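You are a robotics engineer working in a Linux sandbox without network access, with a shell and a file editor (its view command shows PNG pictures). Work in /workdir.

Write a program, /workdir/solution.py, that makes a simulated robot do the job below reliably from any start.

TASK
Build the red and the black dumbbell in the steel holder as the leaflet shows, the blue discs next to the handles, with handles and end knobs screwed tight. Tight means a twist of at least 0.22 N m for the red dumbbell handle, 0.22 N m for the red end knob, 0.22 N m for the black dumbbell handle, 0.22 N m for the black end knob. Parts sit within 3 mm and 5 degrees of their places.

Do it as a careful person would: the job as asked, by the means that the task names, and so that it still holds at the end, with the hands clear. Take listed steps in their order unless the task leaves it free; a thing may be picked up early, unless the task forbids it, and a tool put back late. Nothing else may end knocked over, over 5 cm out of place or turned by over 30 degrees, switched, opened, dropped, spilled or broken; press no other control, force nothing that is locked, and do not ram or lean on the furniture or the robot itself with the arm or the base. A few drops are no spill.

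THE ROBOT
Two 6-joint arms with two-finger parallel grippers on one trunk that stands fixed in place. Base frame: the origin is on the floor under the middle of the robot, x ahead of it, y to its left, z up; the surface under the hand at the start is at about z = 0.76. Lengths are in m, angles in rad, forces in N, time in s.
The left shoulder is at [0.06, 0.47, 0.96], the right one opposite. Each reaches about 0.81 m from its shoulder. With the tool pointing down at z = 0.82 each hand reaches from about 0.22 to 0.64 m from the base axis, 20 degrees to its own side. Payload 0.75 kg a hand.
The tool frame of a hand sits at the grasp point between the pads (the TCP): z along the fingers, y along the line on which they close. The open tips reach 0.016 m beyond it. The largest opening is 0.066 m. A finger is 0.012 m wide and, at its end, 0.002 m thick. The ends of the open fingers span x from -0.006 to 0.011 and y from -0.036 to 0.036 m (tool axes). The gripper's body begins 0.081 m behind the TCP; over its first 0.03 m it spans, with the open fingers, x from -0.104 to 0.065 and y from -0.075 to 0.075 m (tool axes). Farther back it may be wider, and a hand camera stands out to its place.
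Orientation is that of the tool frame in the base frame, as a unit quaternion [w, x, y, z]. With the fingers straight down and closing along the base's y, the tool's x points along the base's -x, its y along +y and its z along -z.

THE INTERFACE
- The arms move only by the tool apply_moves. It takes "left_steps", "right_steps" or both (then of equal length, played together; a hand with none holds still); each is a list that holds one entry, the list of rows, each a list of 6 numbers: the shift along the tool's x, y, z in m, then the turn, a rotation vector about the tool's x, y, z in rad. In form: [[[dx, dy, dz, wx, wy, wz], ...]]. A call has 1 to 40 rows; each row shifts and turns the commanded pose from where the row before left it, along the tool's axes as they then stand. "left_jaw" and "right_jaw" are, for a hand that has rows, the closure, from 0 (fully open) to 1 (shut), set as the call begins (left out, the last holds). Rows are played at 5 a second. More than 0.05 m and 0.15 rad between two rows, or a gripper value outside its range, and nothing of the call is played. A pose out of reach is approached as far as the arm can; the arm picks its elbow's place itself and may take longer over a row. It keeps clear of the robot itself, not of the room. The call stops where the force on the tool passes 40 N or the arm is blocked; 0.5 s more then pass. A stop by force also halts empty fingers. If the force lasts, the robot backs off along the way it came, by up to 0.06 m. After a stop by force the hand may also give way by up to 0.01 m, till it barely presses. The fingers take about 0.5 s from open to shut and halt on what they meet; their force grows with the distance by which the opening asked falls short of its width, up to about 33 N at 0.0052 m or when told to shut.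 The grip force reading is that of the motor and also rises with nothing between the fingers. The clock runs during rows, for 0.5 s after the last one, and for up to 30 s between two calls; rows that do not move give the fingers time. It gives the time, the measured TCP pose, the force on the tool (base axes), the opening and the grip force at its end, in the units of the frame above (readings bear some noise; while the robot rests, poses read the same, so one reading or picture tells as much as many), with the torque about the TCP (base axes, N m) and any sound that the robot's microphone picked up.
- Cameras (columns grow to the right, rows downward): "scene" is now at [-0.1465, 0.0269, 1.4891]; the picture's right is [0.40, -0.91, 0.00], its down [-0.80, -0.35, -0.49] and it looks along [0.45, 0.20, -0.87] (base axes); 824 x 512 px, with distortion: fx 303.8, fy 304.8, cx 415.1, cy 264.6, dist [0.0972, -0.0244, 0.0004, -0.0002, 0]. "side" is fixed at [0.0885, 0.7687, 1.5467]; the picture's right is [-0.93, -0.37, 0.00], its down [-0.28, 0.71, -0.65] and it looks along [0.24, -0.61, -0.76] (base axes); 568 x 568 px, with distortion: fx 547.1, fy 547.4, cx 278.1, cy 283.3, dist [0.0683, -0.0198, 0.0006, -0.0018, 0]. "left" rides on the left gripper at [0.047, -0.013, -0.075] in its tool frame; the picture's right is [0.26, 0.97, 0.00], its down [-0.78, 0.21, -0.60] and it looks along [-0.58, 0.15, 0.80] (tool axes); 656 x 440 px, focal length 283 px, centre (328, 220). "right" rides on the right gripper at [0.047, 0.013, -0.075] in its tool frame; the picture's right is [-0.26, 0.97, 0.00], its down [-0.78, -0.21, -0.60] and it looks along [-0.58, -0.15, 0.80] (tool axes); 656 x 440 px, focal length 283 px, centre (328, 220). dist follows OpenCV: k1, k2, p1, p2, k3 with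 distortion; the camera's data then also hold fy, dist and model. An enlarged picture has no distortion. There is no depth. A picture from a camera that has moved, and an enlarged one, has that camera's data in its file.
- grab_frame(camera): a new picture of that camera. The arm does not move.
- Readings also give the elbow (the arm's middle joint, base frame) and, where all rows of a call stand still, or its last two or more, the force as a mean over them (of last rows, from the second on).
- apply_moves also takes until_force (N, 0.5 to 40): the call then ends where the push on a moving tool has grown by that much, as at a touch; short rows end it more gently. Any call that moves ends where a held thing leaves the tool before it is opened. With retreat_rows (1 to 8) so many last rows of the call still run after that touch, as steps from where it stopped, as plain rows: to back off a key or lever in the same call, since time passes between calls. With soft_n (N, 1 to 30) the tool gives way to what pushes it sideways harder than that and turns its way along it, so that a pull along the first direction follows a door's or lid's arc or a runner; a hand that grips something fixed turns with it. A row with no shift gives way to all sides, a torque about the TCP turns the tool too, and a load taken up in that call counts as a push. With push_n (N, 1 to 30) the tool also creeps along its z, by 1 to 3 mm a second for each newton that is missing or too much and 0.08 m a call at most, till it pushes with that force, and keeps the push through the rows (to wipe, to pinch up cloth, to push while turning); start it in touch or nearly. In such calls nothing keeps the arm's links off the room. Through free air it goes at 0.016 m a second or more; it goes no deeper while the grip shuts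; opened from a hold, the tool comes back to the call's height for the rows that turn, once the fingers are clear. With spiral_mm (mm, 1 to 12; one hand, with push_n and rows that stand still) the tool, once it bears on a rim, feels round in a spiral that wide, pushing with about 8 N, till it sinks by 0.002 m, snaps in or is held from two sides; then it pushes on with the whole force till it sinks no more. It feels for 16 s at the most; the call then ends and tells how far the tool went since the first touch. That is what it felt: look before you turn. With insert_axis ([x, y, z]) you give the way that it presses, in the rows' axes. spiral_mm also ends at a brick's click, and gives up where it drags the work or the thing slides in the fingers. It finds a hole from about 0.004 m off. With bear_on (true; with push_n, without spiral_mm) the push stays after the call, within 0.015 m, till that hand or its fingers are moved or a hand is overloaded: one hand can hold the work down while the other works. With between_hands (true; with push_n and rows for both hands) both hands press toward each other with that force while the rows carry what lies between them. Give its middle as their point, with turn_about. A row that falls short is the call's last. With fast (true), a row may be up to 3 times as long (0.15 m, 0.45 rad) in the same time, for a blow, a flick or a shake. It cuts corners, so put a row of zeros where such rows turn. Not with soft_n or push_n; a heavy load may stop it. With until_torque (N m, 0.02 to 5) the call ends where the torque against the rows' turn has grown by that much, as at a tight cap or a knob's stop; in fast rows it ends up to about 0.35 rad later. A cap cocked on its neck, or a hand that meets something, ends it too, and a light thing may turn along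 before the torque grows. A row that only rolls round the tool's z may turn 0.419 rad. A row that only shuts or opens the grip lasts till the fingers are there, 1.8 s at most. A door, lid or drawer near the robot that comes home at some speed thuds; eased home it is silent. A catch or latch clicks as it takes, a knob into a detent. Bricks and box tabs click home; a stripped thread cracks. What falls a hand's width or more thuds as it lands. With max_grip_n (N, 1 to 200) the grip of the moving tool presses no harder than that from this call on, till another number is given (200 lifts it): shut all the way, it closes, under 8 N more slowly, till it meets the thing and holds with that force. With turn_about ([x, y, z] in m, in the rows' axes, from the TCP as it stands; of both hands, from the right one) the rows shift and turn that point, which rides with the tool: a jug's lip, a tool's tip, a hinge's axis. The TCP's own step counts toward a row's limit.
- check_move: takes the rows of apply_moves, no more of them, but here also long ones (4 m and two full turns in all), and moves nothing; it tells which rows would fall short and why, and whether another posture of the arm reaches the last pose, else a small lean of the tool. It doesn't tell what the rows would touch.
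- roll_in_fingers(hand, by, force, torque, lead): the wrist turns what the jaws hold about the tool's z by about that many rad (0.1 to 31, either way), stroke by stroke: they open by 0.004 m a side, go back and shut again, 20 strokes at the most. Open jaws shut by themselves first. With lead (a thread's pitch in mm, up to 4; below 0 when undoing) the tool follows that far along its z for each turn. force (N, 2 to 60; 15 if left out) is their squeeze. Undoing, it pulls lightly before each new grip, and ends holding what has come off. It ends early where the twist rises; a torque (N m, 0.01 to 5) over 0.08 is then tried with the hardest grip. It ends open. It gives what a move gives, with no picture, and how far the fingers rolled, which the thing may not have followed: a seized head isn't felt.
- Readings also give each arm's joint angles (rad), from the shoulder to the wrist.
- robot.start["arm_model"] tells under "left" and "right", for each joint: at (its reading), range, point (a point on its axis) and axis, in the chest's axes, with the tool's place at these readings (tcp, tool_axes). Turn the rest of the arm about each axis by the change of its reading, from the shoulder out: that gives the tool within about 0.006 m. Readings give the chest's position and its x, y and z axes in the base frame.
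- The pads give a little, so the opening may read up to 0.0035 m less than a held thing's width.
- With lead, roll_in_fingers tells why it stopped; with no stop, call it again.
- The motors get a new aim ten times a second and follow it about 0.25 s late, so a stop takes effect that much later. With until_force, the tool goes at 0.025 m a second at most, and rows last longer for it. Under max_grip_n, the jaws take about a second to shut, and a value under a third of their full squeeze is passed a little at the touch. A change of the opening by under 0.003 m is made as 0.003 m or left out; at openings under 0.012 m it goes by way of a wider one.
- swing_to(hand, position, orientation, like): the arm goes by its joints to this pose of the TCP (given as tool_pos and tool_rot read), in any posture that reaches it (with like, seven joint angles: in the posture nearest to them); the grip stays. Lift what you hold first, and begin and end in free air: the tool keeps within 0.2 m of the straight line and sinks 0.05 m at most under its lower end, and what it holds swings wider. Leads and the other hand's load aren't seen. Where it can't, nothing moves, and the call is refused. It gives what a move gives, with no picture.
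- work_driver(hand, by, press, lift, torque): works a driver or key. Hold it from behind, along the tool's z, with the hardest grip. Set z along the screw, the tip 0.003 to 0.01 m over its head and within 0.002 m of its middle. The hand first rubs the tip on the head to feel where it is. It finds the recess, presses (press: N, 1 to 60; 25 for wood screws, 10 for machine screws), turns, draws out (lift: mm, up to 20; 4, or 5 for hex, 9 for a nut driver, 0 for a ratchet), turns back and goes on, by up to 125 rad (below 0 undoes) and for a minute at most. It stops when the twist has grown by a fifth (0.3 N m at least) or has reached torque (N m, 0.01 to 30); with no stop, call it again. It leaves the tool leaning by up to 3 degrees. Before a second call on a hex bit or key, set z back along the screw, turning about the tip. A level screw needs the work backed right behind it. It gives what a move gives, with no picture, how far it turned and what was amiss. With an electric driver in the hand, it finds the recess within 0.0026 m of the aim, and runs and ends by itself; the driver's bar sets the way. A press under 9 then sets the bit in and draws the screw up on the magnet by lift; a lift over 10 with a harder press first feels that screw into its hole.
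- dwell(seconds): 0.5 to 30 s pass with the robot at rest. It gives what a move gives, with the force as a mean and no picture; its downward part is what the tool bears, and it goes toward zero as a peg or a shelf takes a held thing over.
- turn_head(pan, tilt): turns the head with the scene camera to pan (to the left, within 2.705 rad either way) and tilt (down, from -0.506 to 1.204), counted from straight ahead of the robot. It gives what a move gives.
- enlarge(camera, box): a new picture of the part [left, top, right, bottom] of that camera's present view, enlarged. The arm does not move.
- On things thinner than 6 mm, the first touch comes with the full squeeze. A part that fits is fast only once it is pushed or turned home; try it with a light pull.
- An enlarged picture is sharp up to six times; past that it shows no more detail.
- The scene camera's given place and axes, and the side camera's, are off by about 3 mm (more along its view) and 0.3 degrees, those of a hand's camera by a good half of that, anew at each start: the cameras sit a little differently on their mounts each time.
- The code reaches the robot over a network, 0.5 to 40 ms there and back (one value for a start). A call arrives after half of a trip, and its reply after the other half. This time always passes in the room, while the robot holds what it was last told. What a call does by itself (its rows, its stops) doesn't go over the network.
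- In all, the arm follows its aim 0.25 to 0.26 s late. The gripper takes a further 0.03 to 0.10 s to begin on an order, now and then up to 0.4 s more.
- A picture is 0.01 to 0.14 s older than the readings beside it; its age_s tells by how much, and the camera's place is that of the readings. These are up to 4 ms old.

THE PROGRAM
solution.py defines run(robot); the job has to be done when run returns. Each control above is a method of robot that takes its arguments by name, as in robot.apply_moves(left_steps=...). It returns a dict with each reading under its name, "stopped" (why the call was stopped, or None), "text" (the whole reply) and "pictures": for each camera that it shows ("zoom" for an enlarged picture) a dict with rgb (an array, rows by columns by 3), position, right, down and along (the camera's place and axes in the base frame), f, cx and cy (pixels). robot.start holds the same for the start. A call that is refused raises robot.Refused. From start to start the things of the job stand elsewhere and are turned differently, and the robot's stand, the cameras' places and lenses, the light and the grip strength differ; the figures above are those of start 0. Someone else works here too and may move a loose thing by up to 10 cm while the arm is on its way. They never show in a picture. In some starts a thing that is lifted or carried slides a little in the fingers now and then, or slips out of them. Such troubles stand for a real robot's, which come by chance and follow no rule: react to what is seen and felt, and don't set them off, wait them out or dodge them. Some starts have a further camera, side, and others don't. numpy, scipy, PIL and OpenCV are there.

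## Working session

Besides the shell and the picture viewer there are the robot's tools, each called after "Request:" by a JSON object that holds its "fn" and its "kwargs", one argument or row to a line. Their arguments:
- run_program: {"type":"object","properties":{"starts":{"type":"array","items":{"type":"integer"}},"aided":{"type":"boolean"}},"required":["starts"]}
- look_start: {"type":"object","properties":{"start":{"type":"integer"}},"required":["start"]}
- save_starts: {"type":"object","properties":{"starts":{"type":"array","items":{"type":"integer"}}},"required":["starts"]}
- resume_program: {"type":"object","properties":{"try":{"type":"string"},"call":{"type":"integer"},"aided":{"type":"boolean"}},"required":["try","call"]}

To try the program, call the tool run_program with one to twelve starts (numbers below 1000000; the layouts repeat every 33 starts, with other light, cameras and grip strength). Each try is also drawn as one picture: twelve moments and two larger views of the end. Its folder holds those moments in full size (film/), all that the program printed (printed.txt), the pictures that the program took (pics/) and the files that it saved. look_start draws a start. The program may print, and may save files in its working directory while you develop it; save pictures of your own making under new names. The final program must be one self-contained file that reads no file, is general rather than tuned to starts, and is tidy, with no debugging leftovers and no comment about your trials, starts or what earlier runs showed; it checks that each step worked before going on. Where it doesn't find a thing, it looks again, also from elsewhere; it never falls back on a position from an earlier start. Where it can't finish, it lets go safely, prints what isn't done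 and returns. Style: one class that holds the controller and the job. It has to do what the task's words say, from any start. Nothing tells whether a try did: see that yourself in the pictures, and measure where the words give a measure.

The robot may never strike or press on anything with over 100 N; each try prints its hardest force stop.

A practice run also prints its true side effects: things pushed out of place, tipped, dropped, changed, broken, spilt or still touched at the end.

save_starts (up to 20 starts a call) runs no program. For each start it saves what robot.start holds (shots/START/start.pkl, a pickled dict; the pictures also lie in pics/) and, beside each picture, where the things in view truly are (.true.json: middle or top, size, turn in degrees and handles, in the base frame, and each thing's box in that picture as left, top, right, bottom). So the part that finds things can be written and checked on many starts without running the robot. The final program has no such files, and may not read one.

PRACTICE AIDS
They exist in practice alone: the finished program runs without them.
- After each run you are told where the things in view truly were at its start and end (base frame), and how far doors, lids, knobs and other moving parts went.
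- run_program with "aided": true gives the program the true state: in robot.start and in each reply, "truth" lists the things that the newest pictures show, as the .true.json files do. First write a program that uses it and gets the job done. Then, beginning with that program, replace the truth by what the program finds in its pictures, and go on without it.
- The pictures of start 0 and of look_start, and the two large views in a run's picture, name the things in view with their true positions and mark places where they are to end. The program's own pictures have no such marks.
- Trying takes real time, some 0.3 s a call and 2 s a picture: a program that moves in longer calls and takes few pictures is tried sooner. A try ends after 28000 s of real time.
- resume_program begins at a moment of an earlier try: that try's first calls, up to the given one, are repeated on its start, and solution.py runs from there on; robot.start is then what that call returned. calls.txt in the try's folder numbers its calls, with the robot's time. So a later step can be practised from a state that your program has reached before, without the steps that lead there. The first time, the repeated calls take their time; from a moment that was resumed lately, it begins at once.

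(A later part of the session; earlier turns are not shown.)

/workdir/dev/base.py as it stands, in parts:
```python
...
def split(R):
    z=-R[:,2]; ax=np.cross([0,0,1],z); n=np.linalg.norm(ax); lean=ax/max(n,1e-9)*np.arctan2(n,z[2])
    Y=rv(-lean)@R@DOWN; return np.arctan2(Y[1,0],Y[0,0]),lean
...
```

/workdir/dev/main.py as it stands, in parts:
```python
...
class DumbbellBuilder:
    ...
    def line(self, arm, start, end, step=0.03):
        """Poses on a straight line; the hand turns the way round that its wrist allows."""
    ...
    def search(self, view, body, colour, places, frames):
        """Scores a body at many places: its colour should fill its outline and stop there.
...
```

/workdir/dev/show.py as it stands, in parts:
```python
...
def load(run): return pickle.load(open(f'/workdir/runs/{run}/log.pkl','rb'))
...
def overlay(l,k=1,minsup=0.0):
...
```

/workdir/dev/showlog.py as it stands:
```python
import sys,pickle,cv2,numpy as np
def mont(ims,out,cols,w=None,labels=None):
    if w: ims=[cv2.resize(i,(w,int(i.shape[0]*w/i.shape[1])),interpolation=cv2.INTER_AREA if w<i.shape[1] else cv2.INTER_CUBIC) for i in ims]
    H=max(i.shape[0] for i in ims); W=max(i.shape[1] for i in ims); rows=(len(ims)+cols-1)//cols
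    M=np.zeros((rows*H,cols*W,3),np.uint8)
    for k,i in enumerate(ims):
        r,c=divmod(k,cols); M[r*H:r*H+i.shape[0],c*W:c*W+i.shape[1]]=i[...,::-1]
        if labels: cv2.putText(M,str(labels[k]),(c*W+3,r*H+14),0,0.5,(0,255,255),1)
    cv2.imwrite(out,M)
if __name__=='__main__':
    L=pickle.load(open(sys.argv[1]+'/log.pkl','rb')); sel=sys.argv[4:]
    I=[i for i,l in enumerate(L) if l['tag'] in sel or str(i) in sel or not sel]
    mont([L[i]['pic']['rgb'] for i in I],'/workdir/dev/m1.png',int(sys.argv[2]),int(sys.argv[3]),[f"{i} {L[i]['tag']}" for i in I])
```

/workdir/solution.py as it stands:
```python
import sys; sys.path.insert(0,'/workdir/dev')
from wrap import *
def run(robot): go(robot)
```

View /workdir/dev/m1.png

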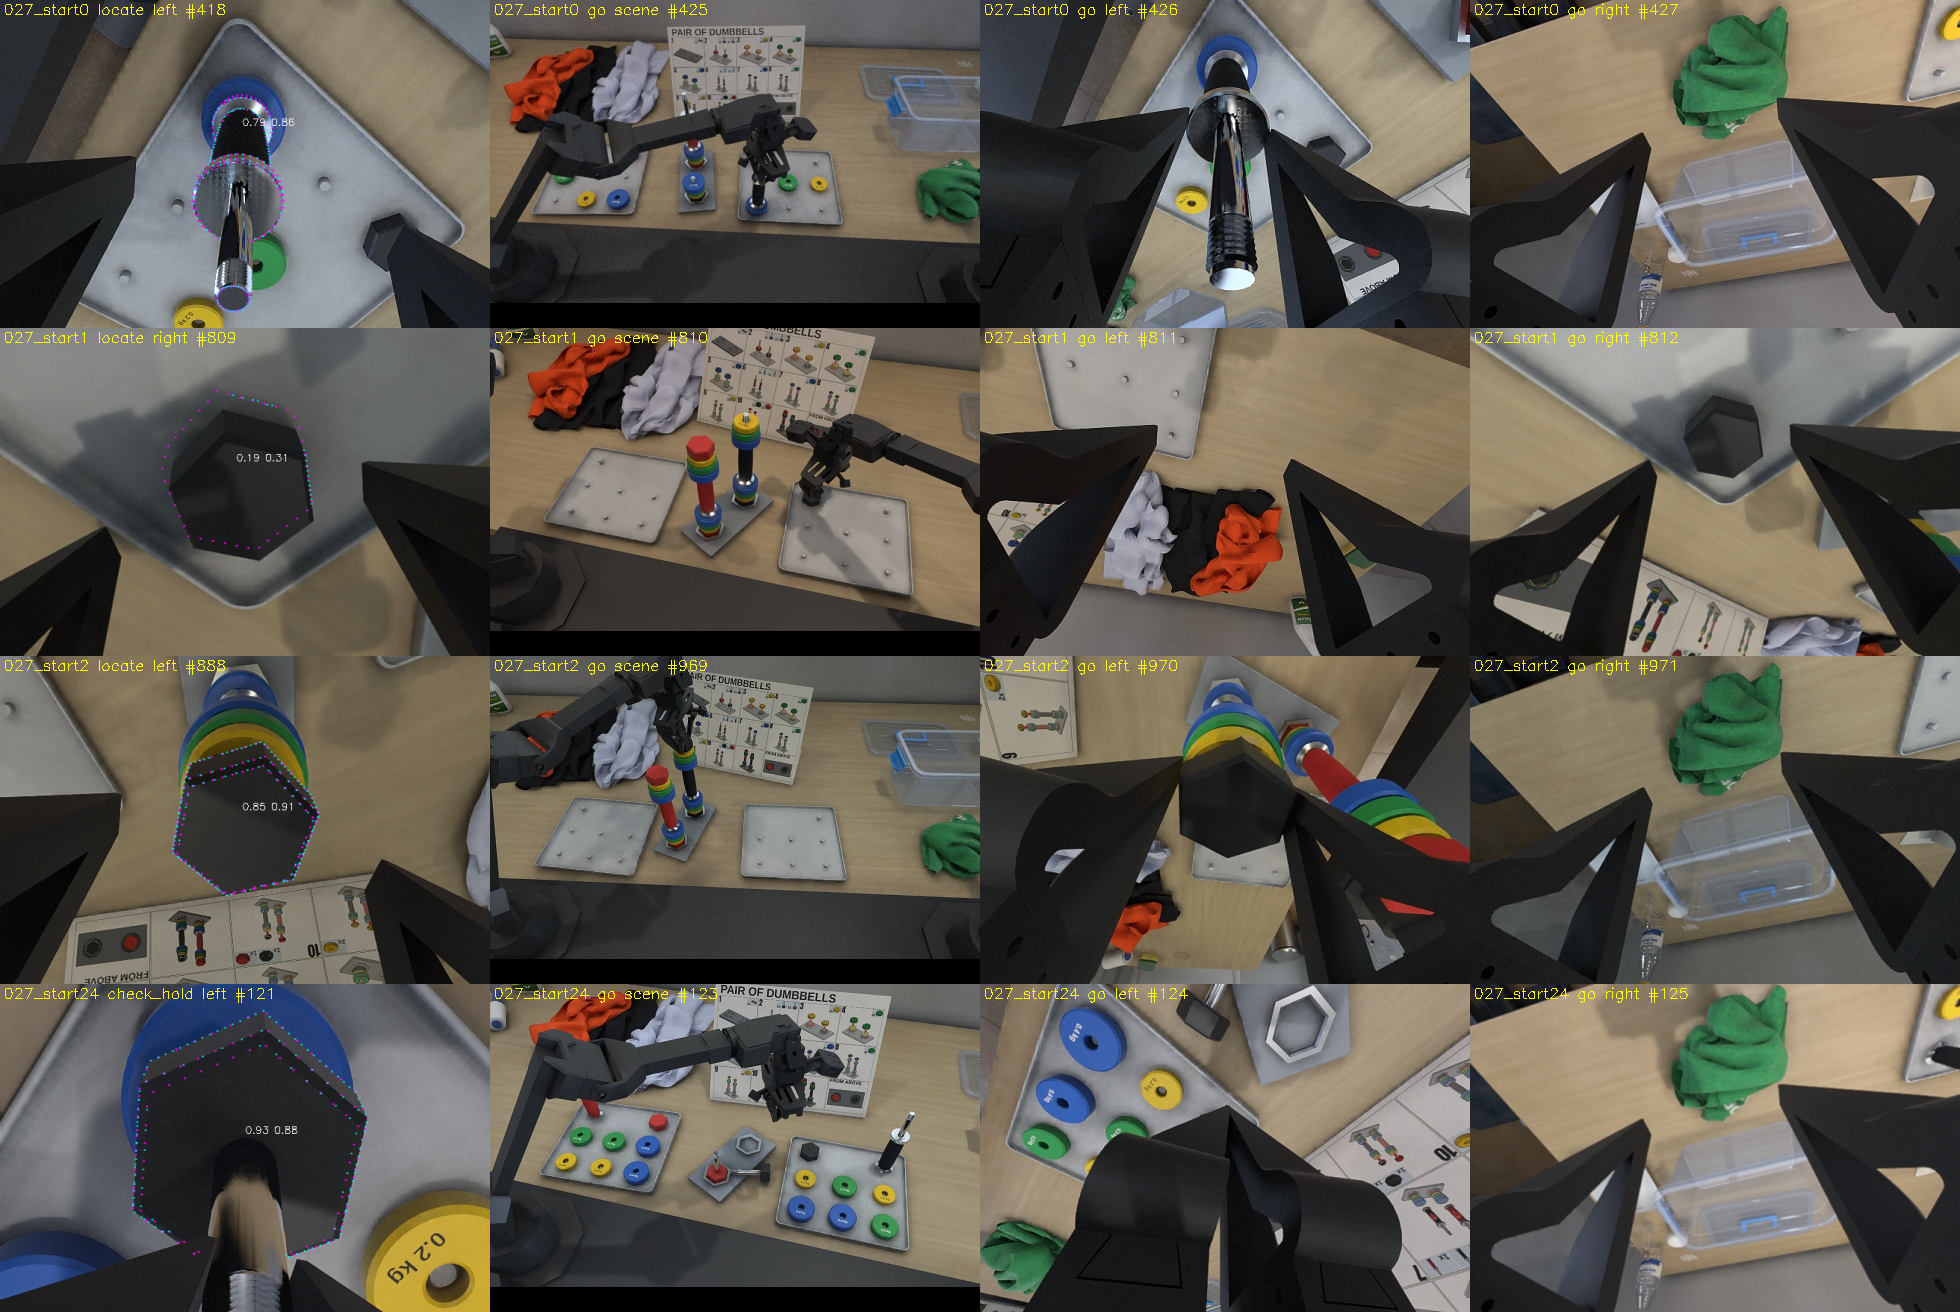

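```bash
cd /workdir
cat > dev/stats.py <<'E'
import sys,re,glob,numpy as np
np.set_printoptions(precision=1,suppress=True,linewidth=200)
num=lambda s:[float(x) for x in re.findall(r'-?\d+\.?\d*(?:e-?\d+)?',s)]
for f in sorted(sum((glob.glob(f'/workdir/runs/{a}*/printed.txt') for a in sys.argv[1:]),[])):
    print('==',f.split('/')[-2]); step='';lift=0;first=False;prev=''
    for l in open(f):
        l=l.rstrip()
        if l.startswith('#'): step=l
        if l.strip().startswith('pick'): lift+=1; first=True; pk=l.strip()
        m=re.match(r'\s+hold (\w+) (\S+) \[(.*?)\] d \[(.*?)\] \[(.*?)\]',l)
        if m:
            d,r=np.array(num(m[4])),np.array(num(m[5]))
            if m[1]=='False' or float(m[2])<.6 or np.linalg.norm(d)>(4.5 if first else 1) or np.linalg.norm(r)>(2.5 if first else 1): print(step,'lift',lift,'first' if first else 'later',l.strip()[:90])
            first=False
        m=re.match(r'\s+locate (.*) (True|False) (\S+) moved \[(.*?)\]',l)
        if m and (m[2]=='False' or float(m[3])<.6 or np.linalg.norm(num(m[4]))>5): print(step,l.strip()[:110])
        m=re.match(r'\s+tip (\S+) (.*)',l)
        if m and (float(m[1])<.5 or np.linalg.norm(num(m[2]))>3.5): print(step,l.strip())
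        m=re.match(r'\s+plumb (-\d+) lag (\S+) (.*)',l)
        if m and (abs(float(m[2]))>4 or np.linalg.norm(num(m[3]))>2): print(step,'|',prev.strip()[:40],'|',l.strip())
        m=re.match(r'\s+placed (.*) (True|False) \[(.*?)\]',l)
        if m and not re.search('handle|knob',m[1]) and np.linalg.norm(num(m[3]))>2.5: print(step,l.strip())
        if l.startswith(('ERROR','END','Trace','!')): print(l[:200])
        prev=l
E
python3 dev/stats.py 027
```

```text
== 027_start0
#77 t=170 1 black end | align 4 [ 0.24 -0.   -1.45] [-0.28  0.08 | plumb -12 lag 5.2 [0.65 1.5 ]
#77 t=170 1 black end | align 3 [0.47 0.37 1.46] [ 0.22 -0.2  -0 | plumb -9 lag 2.4 [ 0.08 -2.4 ]
#152 t=335 3 black yellow | align 11 [-0.51  0.68 -1.56] [0.24 0.02  | plumb -15 lag 5.7 [ 1.27 -2.11]
#214 t=479 5 black green | plumb -12 lag 3.6 [ 0.25 -0.34] | plumb -48 lag 4.1 [ 0.56 -0.76]
#292 t=653 7 black blue | align 6 [-0.45  0.68 -0.13] [ 0.41  0.15 | plumb -22 lag 0.7 [ 0.89 -2.4 ]
#292 t=653 7 black blue | plumb -14 lag 3.1 [ 0.7  -0.77] | plumb -31 lag 4.4 [ 0.48 -1.46]
#393 t=917 9 black handle lift 12 later hold True 0.83 [ -0.57  -0.15 150.89] d [ 0.41 -0.01  3.98] [0.  0.2 0. ] err None None
#393 t=917 9 black handle | align 2 [-0.27 -0.74 -0.25] [-0.    0.08 | plumb -8 lag -4.6 [-0.1 -0.1]
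ERROR 424 the left hand did not get hold of the black handle
END 427 cpu 34 [5, 4]
== 027_start1
#52 t=116 0 red end locate red end True 0.79 moved [-3.65  1.47 10.11] err [-8.07 -3.37  9.38]
#52 t=116 0 red end placed red end True [-3.33 -0.35  9.38]
#73 t=152 1 black end | align 8 [-1.15 -0.48 -1.48] [0.24 0.09 0 | plumb -15 lag 5.1 [ 1.59 -0.64]
#130 t=283 2 red yellow tip 0.79 [ 3.43 -1.07  0.95]
#276 t=594 7 black blue | align 9 [ 0.73  0.14 -1.91] [-0.27 -0.11 | plumb -20 lag 4.3 [ 0.29 -0.08]
#276 t=594 7 black blue | align 5 [ 0.12 -0.15 -0.41] [-0.13 -0.1  | plumb -14 lag 9.0 [ 3.65 -3.19]
#276 t=594 7 black blue lift 10 later hold True 0.94 [ 7.08  0.09 20.97] d [ 1.36  0.15 -0.66] [-0.96  7.14 -0.03] err [-4.84 -3
#379 t=854 9 black handle locate black handle True 0.76 moved [15.41 -6.93  0.49] err None
#379 t=854 9 black handle | align 7 [ 0.62 -0.07 -0.65] [-0.04  0.02 | plumb -12 lag 5.1 [-0.07  0.17]
#509 t=1186 11 black blue | align 6 [-0.31  0.24 -0.28] [ 0.04 -0.05 | plumb -14 lag -5.5 [ 1.14 -0.72]
#688 t=1598 16 red knob | align 7 [ 0.06  0.5  -0.41] [0.02 0.22 0 | plumb -14 lag 6.3 [ 0.44 -0.79]
#688 t=1598 16 red knob | align 5 [-0.13  0.15  0.49] [0.13 0.24 0 | plumb -14 lag 4.5 [ 0.54 -0.61]
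#806 t=1944 17 black knob locate black knob False 0.94 moved [0. 0. 0.] err None
ERROR 809 the black knob is not where it was
END 812 cpu 54 [9, 8]
== 027_start19
#78 t=167 1 black end locate black end True 0.73 moved [-3.24  0.91 10.84] err None
#78 t=167 1 black end placed black end True [-4.    0.06 10.13]
#152 t=331 3 black yellow | align 4 [0.11 0.6  0.53] [0.09 0.16 0.33 | plumb -18 lag 4.5 [ 1.8  -2.04]
#152 t=331 3 black yellow | align 6 [ 0.39 -0.04 -0.1 ] [-0.09  0.03 | plumb -14 lag 4.9 [ 1.22 -0.74]
#152 t=331 3 black yellow | plumb -14 lag 4.9 [ 1.22 -0.74] | plumb -64 lag 5.0 [ 0.62 -1.11]
#205 t=446 5 black green | align 6 [ 1.13 -0.01  1.9 ] [-0.17 -0.29 | plumb -15 lag 7.2 [1.33 2.22]
#281 t=614 7 black blue | align 6 [0.86 0.04 0.18] [ 0.07 -0.3  -0 | plumb -22 lag 5.3 [0.81 0.05]
#281 t=614 7 black blue | plumb -15 lag 2.2 [ 0.92 -0.56] | plumb -30 lag 22.3 [ 4.7  -3.08]
#383 t=877 9 black handle locate black handle True 0.76 moved [15.92 -6.15  1.01] err None
#383 t=877 9 black handle | align 5 [ 0.47 -0.62 -0.02] [-0.18 -0.06 | plumb -8 lag 4.2 [0.56 0.52]
#383 t=877 9 black handle | align 12 [ 0.13  0.41 -2.96] [0.11 0.12  | plumb -11 lag 10.0 [ 1.42 -0.53]
#383 t=877 9 black handle | align 14 [-1.1  -0.01 -0.77] [0.14 0.17  | plumb -13 lag 10.0 [ 0.93 -0.34]
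#623 t=1446 10 red blue | plumb -15 lag 0.2 [-0.33  0.25] | plumb -59 lag 6.0 [-0.1   0.09]
#645 t=1494 11 black blue | plumb -13 lag 1.0 [0.36 0.35] | plumb -60 lag 5.7 [0.41 0.04]
#694 t=1606 13 black green | align 5 [ 0.52 -0.19  0.08] [-0.16  0.03 | plumb -20 lag 8.9 [ 1.29 -1.75]
#694 t=1606 13 black green tip 0.46 [-0.37 -0.46 -0.04]
#793 t=1826 16 red knob | align 5 [0.08 0.3  1.87] [-0.27 -0.05 -0 | plumb -16 lag 4.2 [-0.24  0.35]
#892 t=2116 17 black knob | align 4 [0.59 0.22 0.15] [ 0.13 -0.12 -0 | plumb -23 lag 6.8 [ 1.13 -1.16]
#892 t=2116 17 black knob | align 4 [0.01 0.39 1.86] [-0.04  0.03  0 | plumb -16 lag 5.1 [0.38 0.03]
#892 t=2116 17 black knob | align 7 [0.15 0.13 0.4 ] [-0.02 -0.07  0 | plumb -14 lag 4.5 [0.17 0.24]
END 1197 cpu 61 [9, 9]
== 027_start2
#49 t=112 0 red end locate red end True 0.76 moved [-4.07  0.6   9.37] err [-2.11 -7.1   9.14]
#49 t=112 0 red end placed red end True [-3.76  0.3   9.14]
#129 t=290 2 red yellow tip 0.77 [ 3.59 -0.68  1.45]
#155 t=347 3 black yellow | align 10 [-0.2  -0.03 -2.83] [ 0.05  0.1 | plumb -11 lag 5.0 [ 0.95 -0.7 ]
#214 t=479 5 black green | align 1 [-0.19  0.44 -0.49] [ 0.44 -0.18 | plumb -13 lag 1.2 [-0.84 -2.28]
#390 t=905 9 black handle | align 3 [ 0.5   0.62 -1.43] [-0.01 -0.03 | plumb -12 lag 4.3 [0.33 0.31]
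#390 t=905 9 black handle | align 5 [ 0.44 -0.16  1.54] [0.01 0.19 0 | plumb -16 lag 10.2 [ 1.81 -1.23]
#390 t=905 9 black handle lift 13 later hold True 0.84 [  4.2    0.37 142.91] d [ 1.69  0.03 -0.01] [-0.    0.75 -0.  ] err None N
#521 t=1243 11 black blue | align 4 [-0.75  0.22  1.44] [-0.03  0.11 | plumb -23 lag 2.2 [ 0.38 -2.31]
#521 t=1243 11 black blue | align 6 [ 0.01  0.74 -1.08] [0.08 0.27 0 | plumb -13 lag 8.4 [ 0.44 -0.21]
#521 t=1243 11 black blue | align 4 [-0.24  0.13  1.81] [ 0.01 -0.18 | plumb -16 lag -5.1 [ 0.51 -0.3 ]
#586 t=1395 13 black green | align 12 [ 0.18  0.31 -1.55] [ 0.22  0.0 | plumb -12 lag -5.5 [ 0.94 -0.84]
#674 t=1604 15 black yellow | align 2 [-0.02  0.45 -0.4 ] [ 0.13 -0.06 | plumb -14 lag 8.6 [-0.48  0.66]
#732 t=1734 16 red knob | align 4 [ 0.14 -0.21  0.96] [-0.12 -0.15 | plumb -15 lag 4.8 [ 0.38 -0.21]
#835 t=2033 17 black knob | align 7 [ 0.2  -0.65  1.11] [-0.01 -0.25 | plumb -15 lag 4.2 [-1.    0.78]
ERROR 968 the left hand did not get hold of the black knob
END 971 cpu 56 [9, 8]
== 027_start24
ERROR 122 the black end slipped out of the left hand
END 125 cpu 21 [1, 0]
== 027_start4
#209 t=452 4 red green | align 6 [ 0.02  0.04 -1.41] [ 0.17 -0.14 | plumb -18 lag 4.8 [0.38 0.7 ]
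#209 t=452 4 red green lift 8 later hold True 0.93 [ 2.61 -0.06 25.53] d [ 0.12 -0.05  2.91] [0.29 0.03 0.  ] err [1.33 3.19 0
#345 t=757 8 red handle lift 12 later hold True 0.84 [  1.46  -0.01 147.52] d [ 0.4  -0.99  2.86] [0.44 0.23 0.  ] err [ 0.49  2
#502 t=1186 10 red blue | align 3 [-0.02  0.12 -1.18] [-0.38 -0.13 | plumb -13 lag -5.0 [0.91 0.56]
#502 t=1186 10 red blue | plumb -13 lag -5.0 [0.91 0.56] | plumb -56 lag 13.8 [-1.42 -0.28]
#563 t=1336 12 red green | plumb -14 lag -3.8 [0.57 0.38] | plumb -37 lag 12.7 [-0.86 -1.2 ]
#688 t=1624 15 black yellow lift 22 later hold True 0.81 [-1.07 -0.19 16.75] d [-1.07 -0.08  0.03] [ 0.03 -0.01  0.  ] err [0.98 2.8
#713 t=1680 16 red knob | align 4 [-0.33 -0.48 -1.8 ] [-0.05  0.32 | plumb -21 lag 4.1 [1.26 1.59]
#713 t=1680 16 red knob | align 5 [ 0.09  0.03 -2.  ] [-0.24  0.15 | plumb -12 lag 5.0 [ 0.08 -0.12]
#1021 t=2399 17 black knob | align 4 [-0.39 -0.15  0.38] [-0.16 -0.   | plumb -14 lag 4.6 [-0.15 -0.18]
END 1125 cpu 61 [9, 9]
```

```bash
cd /workdir && awk '/^#383 /,/stroke 0.17/' runs/027_start19/printed.txt | cut -c1-150; awk '/^#390 /,/stroke 0.0/' runs/027_start2/printed.txt | cut -c1-150 | tail -22; awk '/^#276 /,/^#3/' runs/027_start1/printed.txt | cut -c1-150
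```

```text
#383 t=877 9 black handle
   pick right black handle lean 8 roll 0
    locate black handle True 0.76 moved [15.92 -6.15  1.01] err None
    locate black handle True 0.82 moved [ 0.15 -0.18  0.58] err None
     align 5 [ 0.47 -0.62 -0.02] [-0.18 -0.06  0.01]
     plumb -8 lag 4.2 [0.56 0.52]
     plumb 35 lag -0.5 [-0.42 -0.15]
    gap 0.0115
    hold True 0.80 [ 21.65   0.18 145.29] d [-1.    0.18  0.75] [-0.21 -0.19 -0.  ] err None None
    hold True 0.89 [ 21.2    0.15 145.22] d [-0.46 -0.04 -0.07] [ 0.03 -0.21 -0.  ] err None None
     align 4 [ 1.13 -0.17 -0.05] [ 0.24  0.09 -0.2 ]
     plumb -13 lag 3.0 [0.5  0.61]
     plumb 86 lag -1.3 [-0.53 -0.41]
   pick left black handle lean 8 roll 0
    locate black handle True 0.83 moved [-0.73 -1.23  0.3 ] err None
     align 5 [-0.13 -0.05 -0.65] [0.05 0.07 0.12]
     plumb -7 lag 4.0 [ 0.2  -0.32]
     plumb 35 lag -2.7 [-0.94  0.78]
    gap 0.0112
    hold True 0.89 [ 21.71   0.07 145.25] d [-0.95  0.07  0.33] [ 0.23  0.13 -0.  ] err None None
    tip 0.74 [ 0.22 -0.23  0.04]
    hold True 0.87 [ 21.53   0.1  145.34] d [-0.17  0.03  0.09] [-0.02 -0.1  -0.01] err None None
     align 12 [ 0.13  0.41 -2.96] [0.11 0.12 0.31]
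     plumb -11 lag 10.0 [ 1.42 -0.53]
     plumb 20 lag 1.3 [-2.71  1.91]
    tip 0.72 [0.2  0.04 0.04]
    hold True 0.86 [ 22.03   0.29 145.32] d [ 0.5   0.19 -0.02] [-0.05  0.21 -0.01] err None None
     align 14 [-1.1  -0.01 -0.77] [0.14 0.17 0.16]
     plumb -13 lag 10.0 [ 0.93 -0.34]
     plumb 20 lag 2.3 [-1.91  1.31]
    tip 0.71 [-0.11  0.01  0.05]
    hold True 0.87 [ 22.14   0.37 145.18] d [ 0.11  0.08 -0.14] [-0.03  0.02 -0.01] err None None
     align 10 [ 0.14 -0.08 -2.21] [-0.07  0.12 -0.07]
     plumb -12 lag 0.8 [-0.15  0.35]
     plumb 80 lag -6.1 [ 0.51 -0.44]
    locate black handle True 0.86 moved [ 0.34 -0.17  0.59] err None
  placed black handle True [-0.35  0.43  6.24]
     align 5 [ 0.6  -0.35  0.78] [-0.2   0.02  0.21]
   stroke 0.0 None 0.059575961523397336 0.0389 [-0.16 -0.06  0.19]
     align 2 [0.   0.15 1.42] [-0.08 -0.09  0.11]
   stroke 0.17 None 0.03496177299796349 0.0392 [0.24 0.34 1.53]
     plumb 80 lag -7.1 [-0.48 -1.51]
   pick left black handle lean 0 roll 0
    locate black handle True 0.84 moved [-0.09 -0.82  1.16] err None
     align 9 [-0.06 -0.74  0.18] [-0.24  0.21  0.37]
     plumb -8 lag 1.6 [ 0.08 -0.38]
     plumb 35 lag 6.0 [ 0.13 -0.47]
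    gap 0.0112
    hold True 0.81 [  2.89   0.22 143.11] d [0.18 0.22 0.66] [0.19 0.04 0.  ] err None None
    tip 0.79 [-0.11  0.22  0.18]
    hold True 0.86 [  2.52   0.34 142.92] d [-0.38  0.12 -0.19] [-0.06 -0.19  0.  ] err None None
     align 5 [ 0.44 -0.16  1.54] [0.01 0.19 0.1 ]
     plumb -16 lag 10.2 [ 1.81 -1.23]
     plumb 20 lag 0.2 [-1.77  0.92]
    tip 0.75 [-0.81  0.45  0.09]
    hold True 0.84 [  4.2    0.37 142.91] d [ 1.69  0.03 -0.01] [-0.    0.75 -0.  ] err None None
     align 1 [-0.42  0.15  0.8 ] [-0.11 -0.25 -0.34]
     plumb -15 lag 1.2 [ 0.8  -0.42]
     plumb 85 lag 1.3 [-0.61  0.73]
    locate black handle True 0.82 moved [-1.77  0.72  0.27] err None
  placed black handle True [-1.48  0.78  6.23]
     align 2 [-0.06 -0.37 -0.65] [ 0.07  0.02 -0.01]
   stroke 0.0 None 0.11822378881221425 0.0375 [ 0.76 -0.38 -0.76]
#276 t=594 7 black blue
   pick left blue disc of the black dumbbell lean 14 roll 0
    locate blue disc of the black dumbbell True 0.93 moved [-0.06 -1.9   0.28] err [-2.61 -5.14  0.28]
     align 9 [ 0.73  0.14 -1.91] [-0.27 -0.11  0.08]
     plumb -20 lag 4.3 [ 0.29 -0.08]
     plumb 35 lag -4.6 [-0.26  0.76]
    gap 0.0572
    hold True 0.89 [ 5.72 -0.04 21.61] d [-0.22 -0.04 -0.06] [-0.12  0.19 -0.  ] err [-2.87 -5.1  -0.21] 1
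    tip 0.66 [-0.99  0.29  1.11]
    hold True 0.93 [ 5.72 -0.06 21.62] d [ 0.   -0.02  0.01] [-0.   -0.01 -0.  ] err [-4.05 -3.41 -0.28] 2
     align 5 [ 0.12 -0.15 -0.41] [-0.13 -0.1  -0.24]
     plumb -14 lag 9.0 [ 3.65 -3.19]
     plumb 21 lag -7.5 [-4.75  4.02]
    tip 0.65 [-0.33 -0.35  0.23]
    hold True 0.94 [ 7.08  0.09 20.97] d [ 1.36  0.15 -0.66] [-0.96  7.14 -0.03] err [-4.84 -3.52  0.92] 6
     align 3 [-0.04  0.35  0.7 ] [ 0.17 -0.05 -0.03]
     plumb -15 lag 0.1 [0.57 0.03]
     plumb -27 lag 2.0 [ 1.2  -0.42]
     plumb 38 lag -7.4 [-2.06  2.72]
    locate blue disc of the black dumbbell True 0.95 moved [-0.64  0.31  0.06] err [-4.63 -4.28  0.06]
  placed blue disc of the black dumbbell True [ 0.37 -0.32  0.06]
#318 t=689 8 red handle
```

```bash
cd /workdir && for r in runs/0{01,02,03,04,05,06,07,08,09,10,11,16,17,18,19,20,21,22}*; do echo "$r: $(wc -l < $r/calls.txt) calls; $(ls $r | tr '\n' ' ' | sed 's/calls.txt film film.png//; s/pics printed.txt solution.py//') $(grep -v import $r/solution.py | sed -n 2,4p | tr '\n' ' ' | cut -c1-130)"; done
```

```text
runs/001*:  calls;  
runs/002*:  calls;  
runs/003_start0: 2 calls;        print(robot.start.keys())     print(robot.start.get('truth'))     r=robot.apply_moves(right_steps=[[[0,-0.03,-0.02,0,0,0]]*9],
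runs/004_start0: 12 calls;        print(robot.start.keys())      r=robot.apply_moves(right_steps=[[[0,-0.03,-0.02,0,0,0]]*9], left_steps=[[[0,0.01,-0.005,0,0,0]
runs/005_start27:  calls; pics  
runs/006_start1: 107 calls;  log.pkl   def rv(v): return Rot.from_rotvec(v).as_matrix() def lg(R): return Rot.from_matrix(R).as_rotvec() DOWN=np.diag([-1.,1.,-1.]) 
runs/007_start1: 171 calls; D.pkl  log.pkl       x=X(robot); rng=np.random.default_rng(1)     x.go('right',[0.33,-0.35,1.08],ori(0))     for h,regs in (('left',[(0.32,0.42),(0
runs/008_start0: 148 calls;  log.pkl       e=E(robot); L=e.L; th=pnp.things(0)     try:         e.go(e.R,[0.33,-0.35,1.08],upright(0)) 
runs/009_start0: 159 calls;        e=E(robot); L=e.L     e.go(e.R,[0.33,-0.35,1.08],upright(0))     e.go(L,[0.36,0.2,0.95],upright(-0.5)); e.send(L,[[0]*6]*5) 
runs/010_start0: 103 calls;        e=E(robot); L=e.L     e.go(e.R,[0.33,-0.35,1.08],upright(0))     for P in ([0.36,0.2,0.88],[0.42,0.13,1.04]): 
runs/011_start0: 106 calls;  log.pkl       e=E(robot); L=e.L; L.fit=FIT0     try:         e.go(e.R,[0.33,-0.35,1.08],upright(0)) 
runs/016_start0: 49 calls;  log.pkl       v=e.lastv; v.q=e.joints(A); C,R=e.camera(A,v); d=(np.array(X)-C)@R; u=np.array([v.cx,v.cy])+v.f*d[:2]/d[2]     w,h=size,int(si
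runs/017_start0: 69 calls;  log.pkl       b=Dev(robot)     try:         t=time.process_time(); b.survey(); print('survey',time.process_time()-t) 
runs/018_start19:  calls; pics  
runs/019_start0: 191 calls;  log.pkl  states.pkl  
runs/020_start0: 310 calls;  micro.npy       b=Dev(robot,0,162); b.restore('019_start0'); arm=b.arms['left']     p,m=b.pose(arm); b.glide(arm,p+UP*0.06,m)     out=[] 
runs/021_start0: 273 calls;        b=Dev(robot,0,162); b.restore('019_start0'); arm=b.arms['left']     p,m=b.pose(arm); b.glide(arm,p+UP*0.06,m)     def test(nam
runs/022_start0: 195 calls;        b=Dev(robot,0,162); b.restore('019_start0'); arm=b.arms['left']     p,m=b.pose(arm); b.glide(arm,p+UP*0.08,m)     def test(nambash: runs/001*/calls.txt: No such file or directory
ls: cannot access 'runs/001*': No such file or directory
grep: runs/001*/solution.py: No such file or directory
bash: runs/002*/calls.txt: No such file or directory
ls: cannot access 'runs/002*': No such file or directory
grep: runs/002*/solution.py: No such file or directory
bash: runs/005_start27/calls.txt: No such file or directory
grep: runs/005_start27/solution.py: No such file or directory
bash: runs/018_start19/calls.txt: No such file or directory
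grep: runs/018_start19/solution.py: No such file or directory
```

```bash
cd /workdir && cat runs/020_start0/solution.py; cut -c1-260 runs/020_start0/printed.txt | head -30; cat runs/022_start0/solution.py;  cut -c1-200 runs/022_start0/printed.txt | tail -12
```

```text
import sys; sys.path.insert(0,'/workdir/dev')
from wrap import *
def run(robot):
    b=Dev(robot,0,162); b.restore('019_start0'); arm=b.arms['left']
    p,m=b.pose(arm); b.glide(arm,p+UP*0.06,m)
    out=[]
    a0=arm.aim.copy()
    for d,n,step in((1,40,0.04),(-1,50,0.04),(1,25,0.1)):
        for i in range(n):
            b.command(arm,[arm.aim+d*np.radians(step)*np.array([1,1,1,1,-1,1])]); out.append(np.r_[arm.aim-a0,b.joints(arm)-a0,np.array(b.reply['left_joint angles'])[JOINTS]-a0])
    np.save('micro.npy',out)
    out=[]
    goal=b.joints(arm); side=np.array([1,-1,-1,1,1,1]); back=side*np.radians([.6,1.2,1.3,.4,1.9,1.0]); 
    for name,prof in (('now',(1,1,1,.7,.45,.25,.1,0,0)),('slow',(1,1,1,*np.linspace(.9,0,19),0)),('slower',(1,1,1,.7,.45,*np.linspace(.3,0,25),0)),('fast',(1,1,1,0,0,0))):
        Q=[]
        for i in range(8):
            b.command(arm,[goal+back*k for k in prof]); Q.append(np.r_[np.degrees(b.joints(arm)-goal),b.pose(arm)[0]*1000])
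        print(name,np.mean(Q,0),np.std(Q,0))
now [  0.12  -0.81   0.24   0.14  -0.53   0.24 407.91 140.22 909.36] [0.07 0.06 0.19 0.1  0.23 0.09 0.7  0.61 1.07]
slow [ -0.19  -1.14   0.46   0.    -0.46  -0.3  409.27 143.23 911.08] [0.11 0.19 0.19 0.19 0.18 0.15 0.55 1.48 1.36]
slower [ -0.82  -1.4    0.55   0.34   0.3   -0.59 409.91 148.2  912.92] [0.22 0.1  0.16 0.29 0.18 0.17 0.81 0.67 0.44]
fast [ -1.2   -1.59   0.75   0.67   0.34  -0.74 410.57 150.35 913.53] [0.09 0.13 0.21 0.09 0.24 0.23 0.74 0.82 0.94]
import sys; sys.path.insert(0,'/workdir/dev')
from wrap import *
def run(robot):
    b=Dev(robot,0,162); b.restore('019_start0'); arm=b.arms['left']
    p,m=b.pose(arm); b.glide(arm,p+UP*0.08,m)
    def test(name,rows,n):
        p,m,_=b.chain(arm,b.joints(arm))
        for i in range(n): b.reply=robot.apply_moves(left_steps=[rows])
        p1,m1,_=b.chain(arm,b.joints(arm)); print(name,m.T@(p1-p)*1000,rotvec(m.T@m1)*1000,'sum',np.sum(rows,0)*n*1000)
    test('pre',[[0,.002,0,0,0,.005]]*10,1)
    test('a',[[0,.00004,0,0,0,.0004]]*40,5)
    test('b',[[0,.00014,0,0,0,.00004]]*40,5)
    test('c',[[0,.00006,0,0,0,.0014]]*40,5)
    test('loop',[[0,-.01,-.01,0,0,.1],[0,0,0,0,0,-.1],[0,.01,.01,0,0,0]],1)
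    test('loop',[[0,-.01,-.01,0,0,.1],[0,0,0,0,0,-.1],[0,.01,.01,0,0,0]],15)
pre [-0.97 16.9  -3.45] [  5.98 -11.46  58.67] sum [ 0. 20.  0.  0.  0. 50.]
a [-1.04  1.89 -5.32] [ -5.08 -11.17  67.22] sum [ 0.  8.  0.  0.  0. 80.]
b [ 1.   16.97 -3.37] [ 1.84 -5.26  4.57] sum [ 0. 28.  0.  0.  0.  8.]
c [-3.93 20.64  1.38] [ -1.12   0.75 271.46] sum [  0.  12.   0.   0.   0. 280.]
loop [ 0.04 -0.83 -3.48] [-5.17 -3.79 11.61] sum [0. 0. 0. 0. 0. 0.]
loop [-1.08  0.59  1.84] [ 2.22 -3.8   2.86] sum [0. 0. 0. 0. 0. 0.]
```

```bash
cd /workdir && cat runs/021_start0/solution.py | head -30; cut -c1-200 runs/021_start0/printed.txt | tail -12; python3 - <<'E'
import numpy as np, cv2
M=np.degrees(np.load('runs/020_start0/micro.npy'))
im=np.full((900,1500,3),255,np.uint8)
for j in range(6):
    ox,oy=(j%3)*500,(j//3)*450
    for col,c in ((j,(0,0,255)),(6+j,(255,0,0))):
        P=np.c_[ox+20+np.arange(len(M))*4,oy+225-M[:,col]*80].astype(np.int32); cv2.polylines(im,[P],False,c,1,cv2.LINE_AA)
    for g in (-2,-1,0,1,2): cv2.line(im,(ox+20,oy+225-g*80),(ox+480,oy+225-g*80),(220,220,220))
    cv2.putText(im,'joint %d'%j,(ox+20,oy+20),0,.6,(0,0,0))
cv2.imwrite('dev/m1.png',im)
E
```

```text
import sys; sys.path.insert(0,'/workdir/dev')
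from wrap import *
def run(robot):
    b=Dev(robot,0,162); b.restore('019_start0'); arm=b.arms['left']
    p,m=b.pose(arm); b.glide(arm,p+UP*0.06,m)
    def test(name,rows,n=12):
        Q=[]
        for i in range(n):
            b.reply=robot.apply_moves(left_steps=[rows]); Q.append(np.r_[np.degrees(np.array(b.reply['left_joint angles'])[JOINTS]),np.array(b.reply['left_tool_pos'])*1000])
        Q=np.array(Q); print(name,'sd',Q.std(0),'dsd',np.diff(Q,axis=0).std(0),'drift',Q[-1]-Q[0]); print('     q4',Q[:,4]-Q[0,4])
    Z=[0.]*6; T=lambda z:[0,0,z,0,0,0]
    test('zero1',[Z]); test('zero10',[Z]*10,6); test('tiny1',[T(1e-5)]); test('tiny2',[T(1e-4),T(-1e-4)]); test('tiny20',[T(1e-4),T(-1e-4)]*10,8)
    test('1mm',[T(-1e-3),T(1e-3)])
    test('updown1',[T(-.02),Z,T(.02)]); test('updown1+z',[T(-.02),Z,T(.02),Z,Z,Z]); test('updown5',[T(-.02),Z]+[T(.004)]*5); test('updown20',[T(-.02),Z]+[T(.001)]*20)
tiny20 sd [0.04 0.05 0.   0.   0.09 0.06 0.32 0.13 0.34] dsd [0.04 0.04 0.   0.   0.13 0.04 0.35 0.2  0.16] drift [-0.11 -0.11  0.    0.   -0.06 -0.11  0.4  -0.1   1.1 ]
     q4 [ 0.    0.23  0.   -0.06  0.   -0.06  0.   -0.06]
1mm sd [0.   0.   0.   0.   0.09 0.   0.21 0.16 0.12] dsd [0.   0.   0.   0.   0.08 0.   0.2  0.14 0.08] drift [ 0.    0.    0.    0.    0.06  0.   -0.4   0.1   0.2 ]
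     q4 [ 0.    0.06  0.06  0.17  0.17  0.17  0.   -0.11 -0.11  0.    0.    0.06]
updown1 sd [0.   0.06 0.48 0.   0.2  0.   1.2  1.03 2.81] dsd [0.   0.05 0.46 0.   0.2  0.   1.19 1.02 2.35] drift [ 0.   -0.11 -0.97  0.    0.29  0.    2.7  -2.1   6.4 ]
     q4 [0.   0.11 0.4  0.57 0.52 0.52 0.57 0.29 0.69 0.57 0.52 0.29]
updown1+z sd [0.   0.03 0.3  0.   0.18 0.   0.61 0.59 1.63] dsd [0.   0.02 0.34 0.   0.21 0.   0.77 0.83 1.88] drift [ 0.   -0.06 -0.06  0.    0.    0.    0.4  -0.2   1.4 ]
     q4 [ 0.    0.    0.   -0.52 -0.29 -0.23 -0.11  0.11 -0.11  0.11  0.11  0.  ]
updown5 sd [0.   0.06 0.14 0.   0.1  0.06 0.48 0.4  0.79] dsd [0.   0.03 0.22 0.   0.15 0.03 0.65 0.59 1.19] drift [ 0.   -0.11 -0.06  0.   -0.11 -0.11  0.7  -0.5   0.6 ]
     q4 [ 0.    0.   -0.11 -0.11 -0.11 -0.17 -0.11 -0.17  0.11 -0.11  0.11 -0.11]
updown20 sd [0.   0.03 0.12 0.   0.1  0.   0.35 0.2  0.61] dsd [0.   0.05 0.2  0.   0.16 0.   0.41 0.33 1.03] drift [ 0.    0.   -0.11  0.    0.    0.   -0.1  -0.3   1.2 ]
     q4 [ 0.    0.    0.11  0.23  0.    0.    0.11  0.11  0.    0.23 -0.11  0.  ]
```

View /workdir/dev/m1.png

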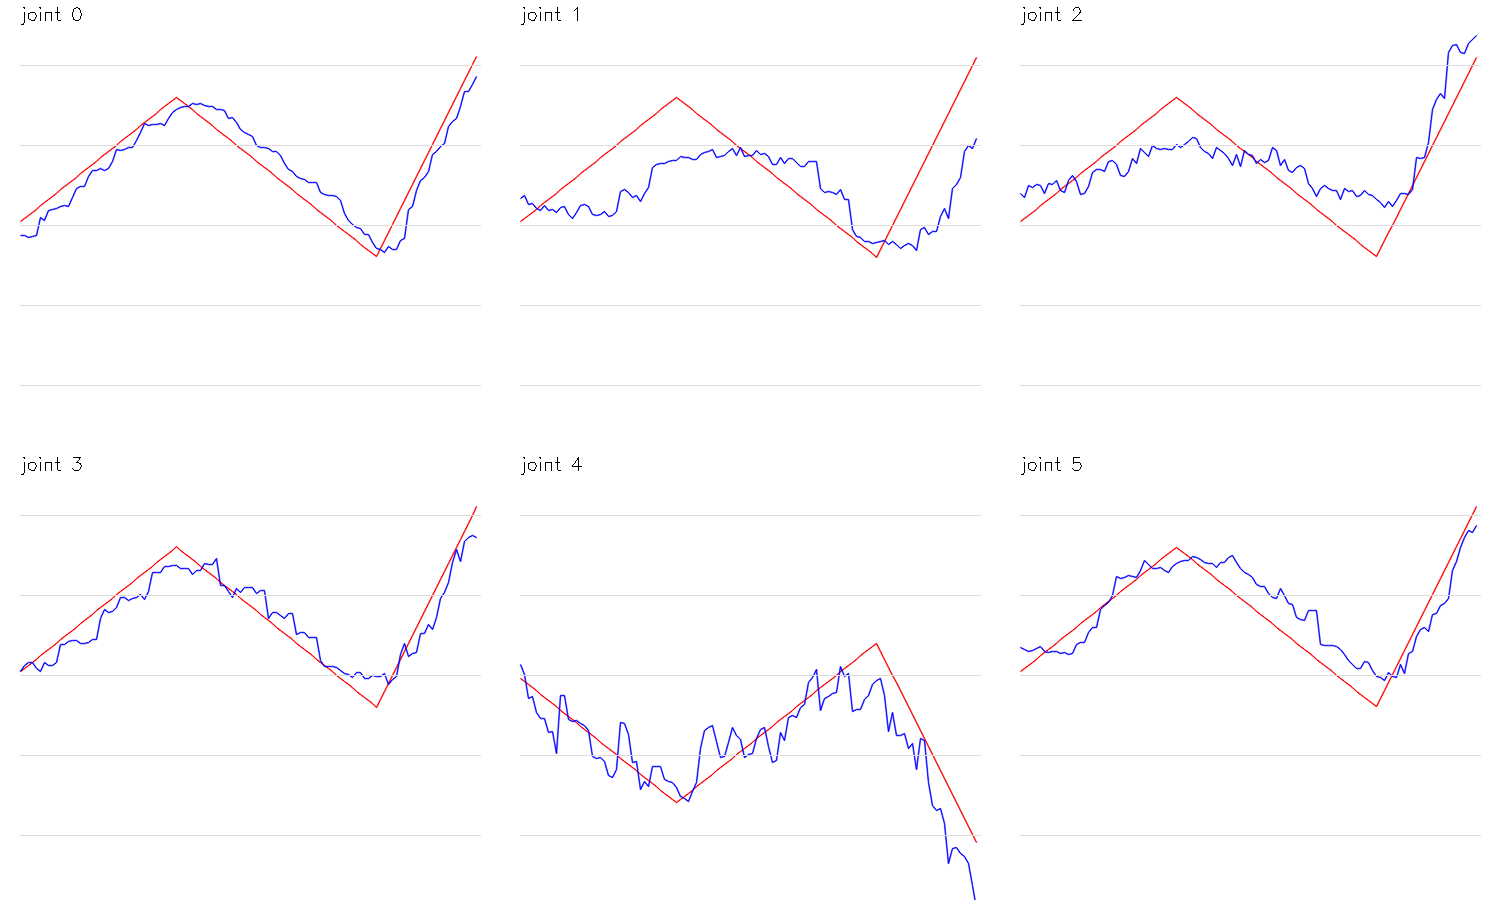

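```bash
cd /workdir && grep -h -B4 "placed .* knob" runs/027_*/printed.txt | grep -E "placed|plumb -" | paste - - | cut -c1-120; python3 - <<'E'
import sys; sys.path.insert(0,'dev')
from show import *
st=pickle.load(open('shots/0/start.pkl','rb')); print(np.degrees(st['arm_model']['left']['range']).round().tolist())
ims=[]
for r in ('027_start1','027_start19'):
    l=load(r)['log'][0]; ims.append(overlay(l,1.2,0.55)[150:])
mont(ims,'dev/m1.png',2,980)
E
```

```text
     plumb -14 lag 4.5 [ 0.54 -0.61]	  placed red knob True [-0.79 -0.28 10.57]
     plumb -16 lag 4.2 [-0.24  0.35]	  placed red knob True [-0.24 -0.55 10.59]
     plumb -14 lag 4.5 [0.17 0.24]	  placed black knob True [-0.37 -0.28 10.89]
     plumb -15 lag 4.8 [ 0.38 -0.21]	  placed red knob True [-0.53  0.77 11.34]
     plumb -15 lag 4.2 [-1.    0.78]	  placed black knob True [-0.79  0.39 11.62]
     plumb -12 lag 5.0 [ 0.08 -0.12]	  placed red knob True [ 0.54 -0.91 11.52]
     plumb -14 lag 4.6 [-0.15 -0.18]	  placed black knob True [-0.37 -0.53 10.99]
[[-175.0, 175.0], [-104.0, 70.0], [0.0, 0.0], [2.0, 178.0], [-175.0, 175.0], [-105.0, 126.0], [-175.0, 175.0]]
```

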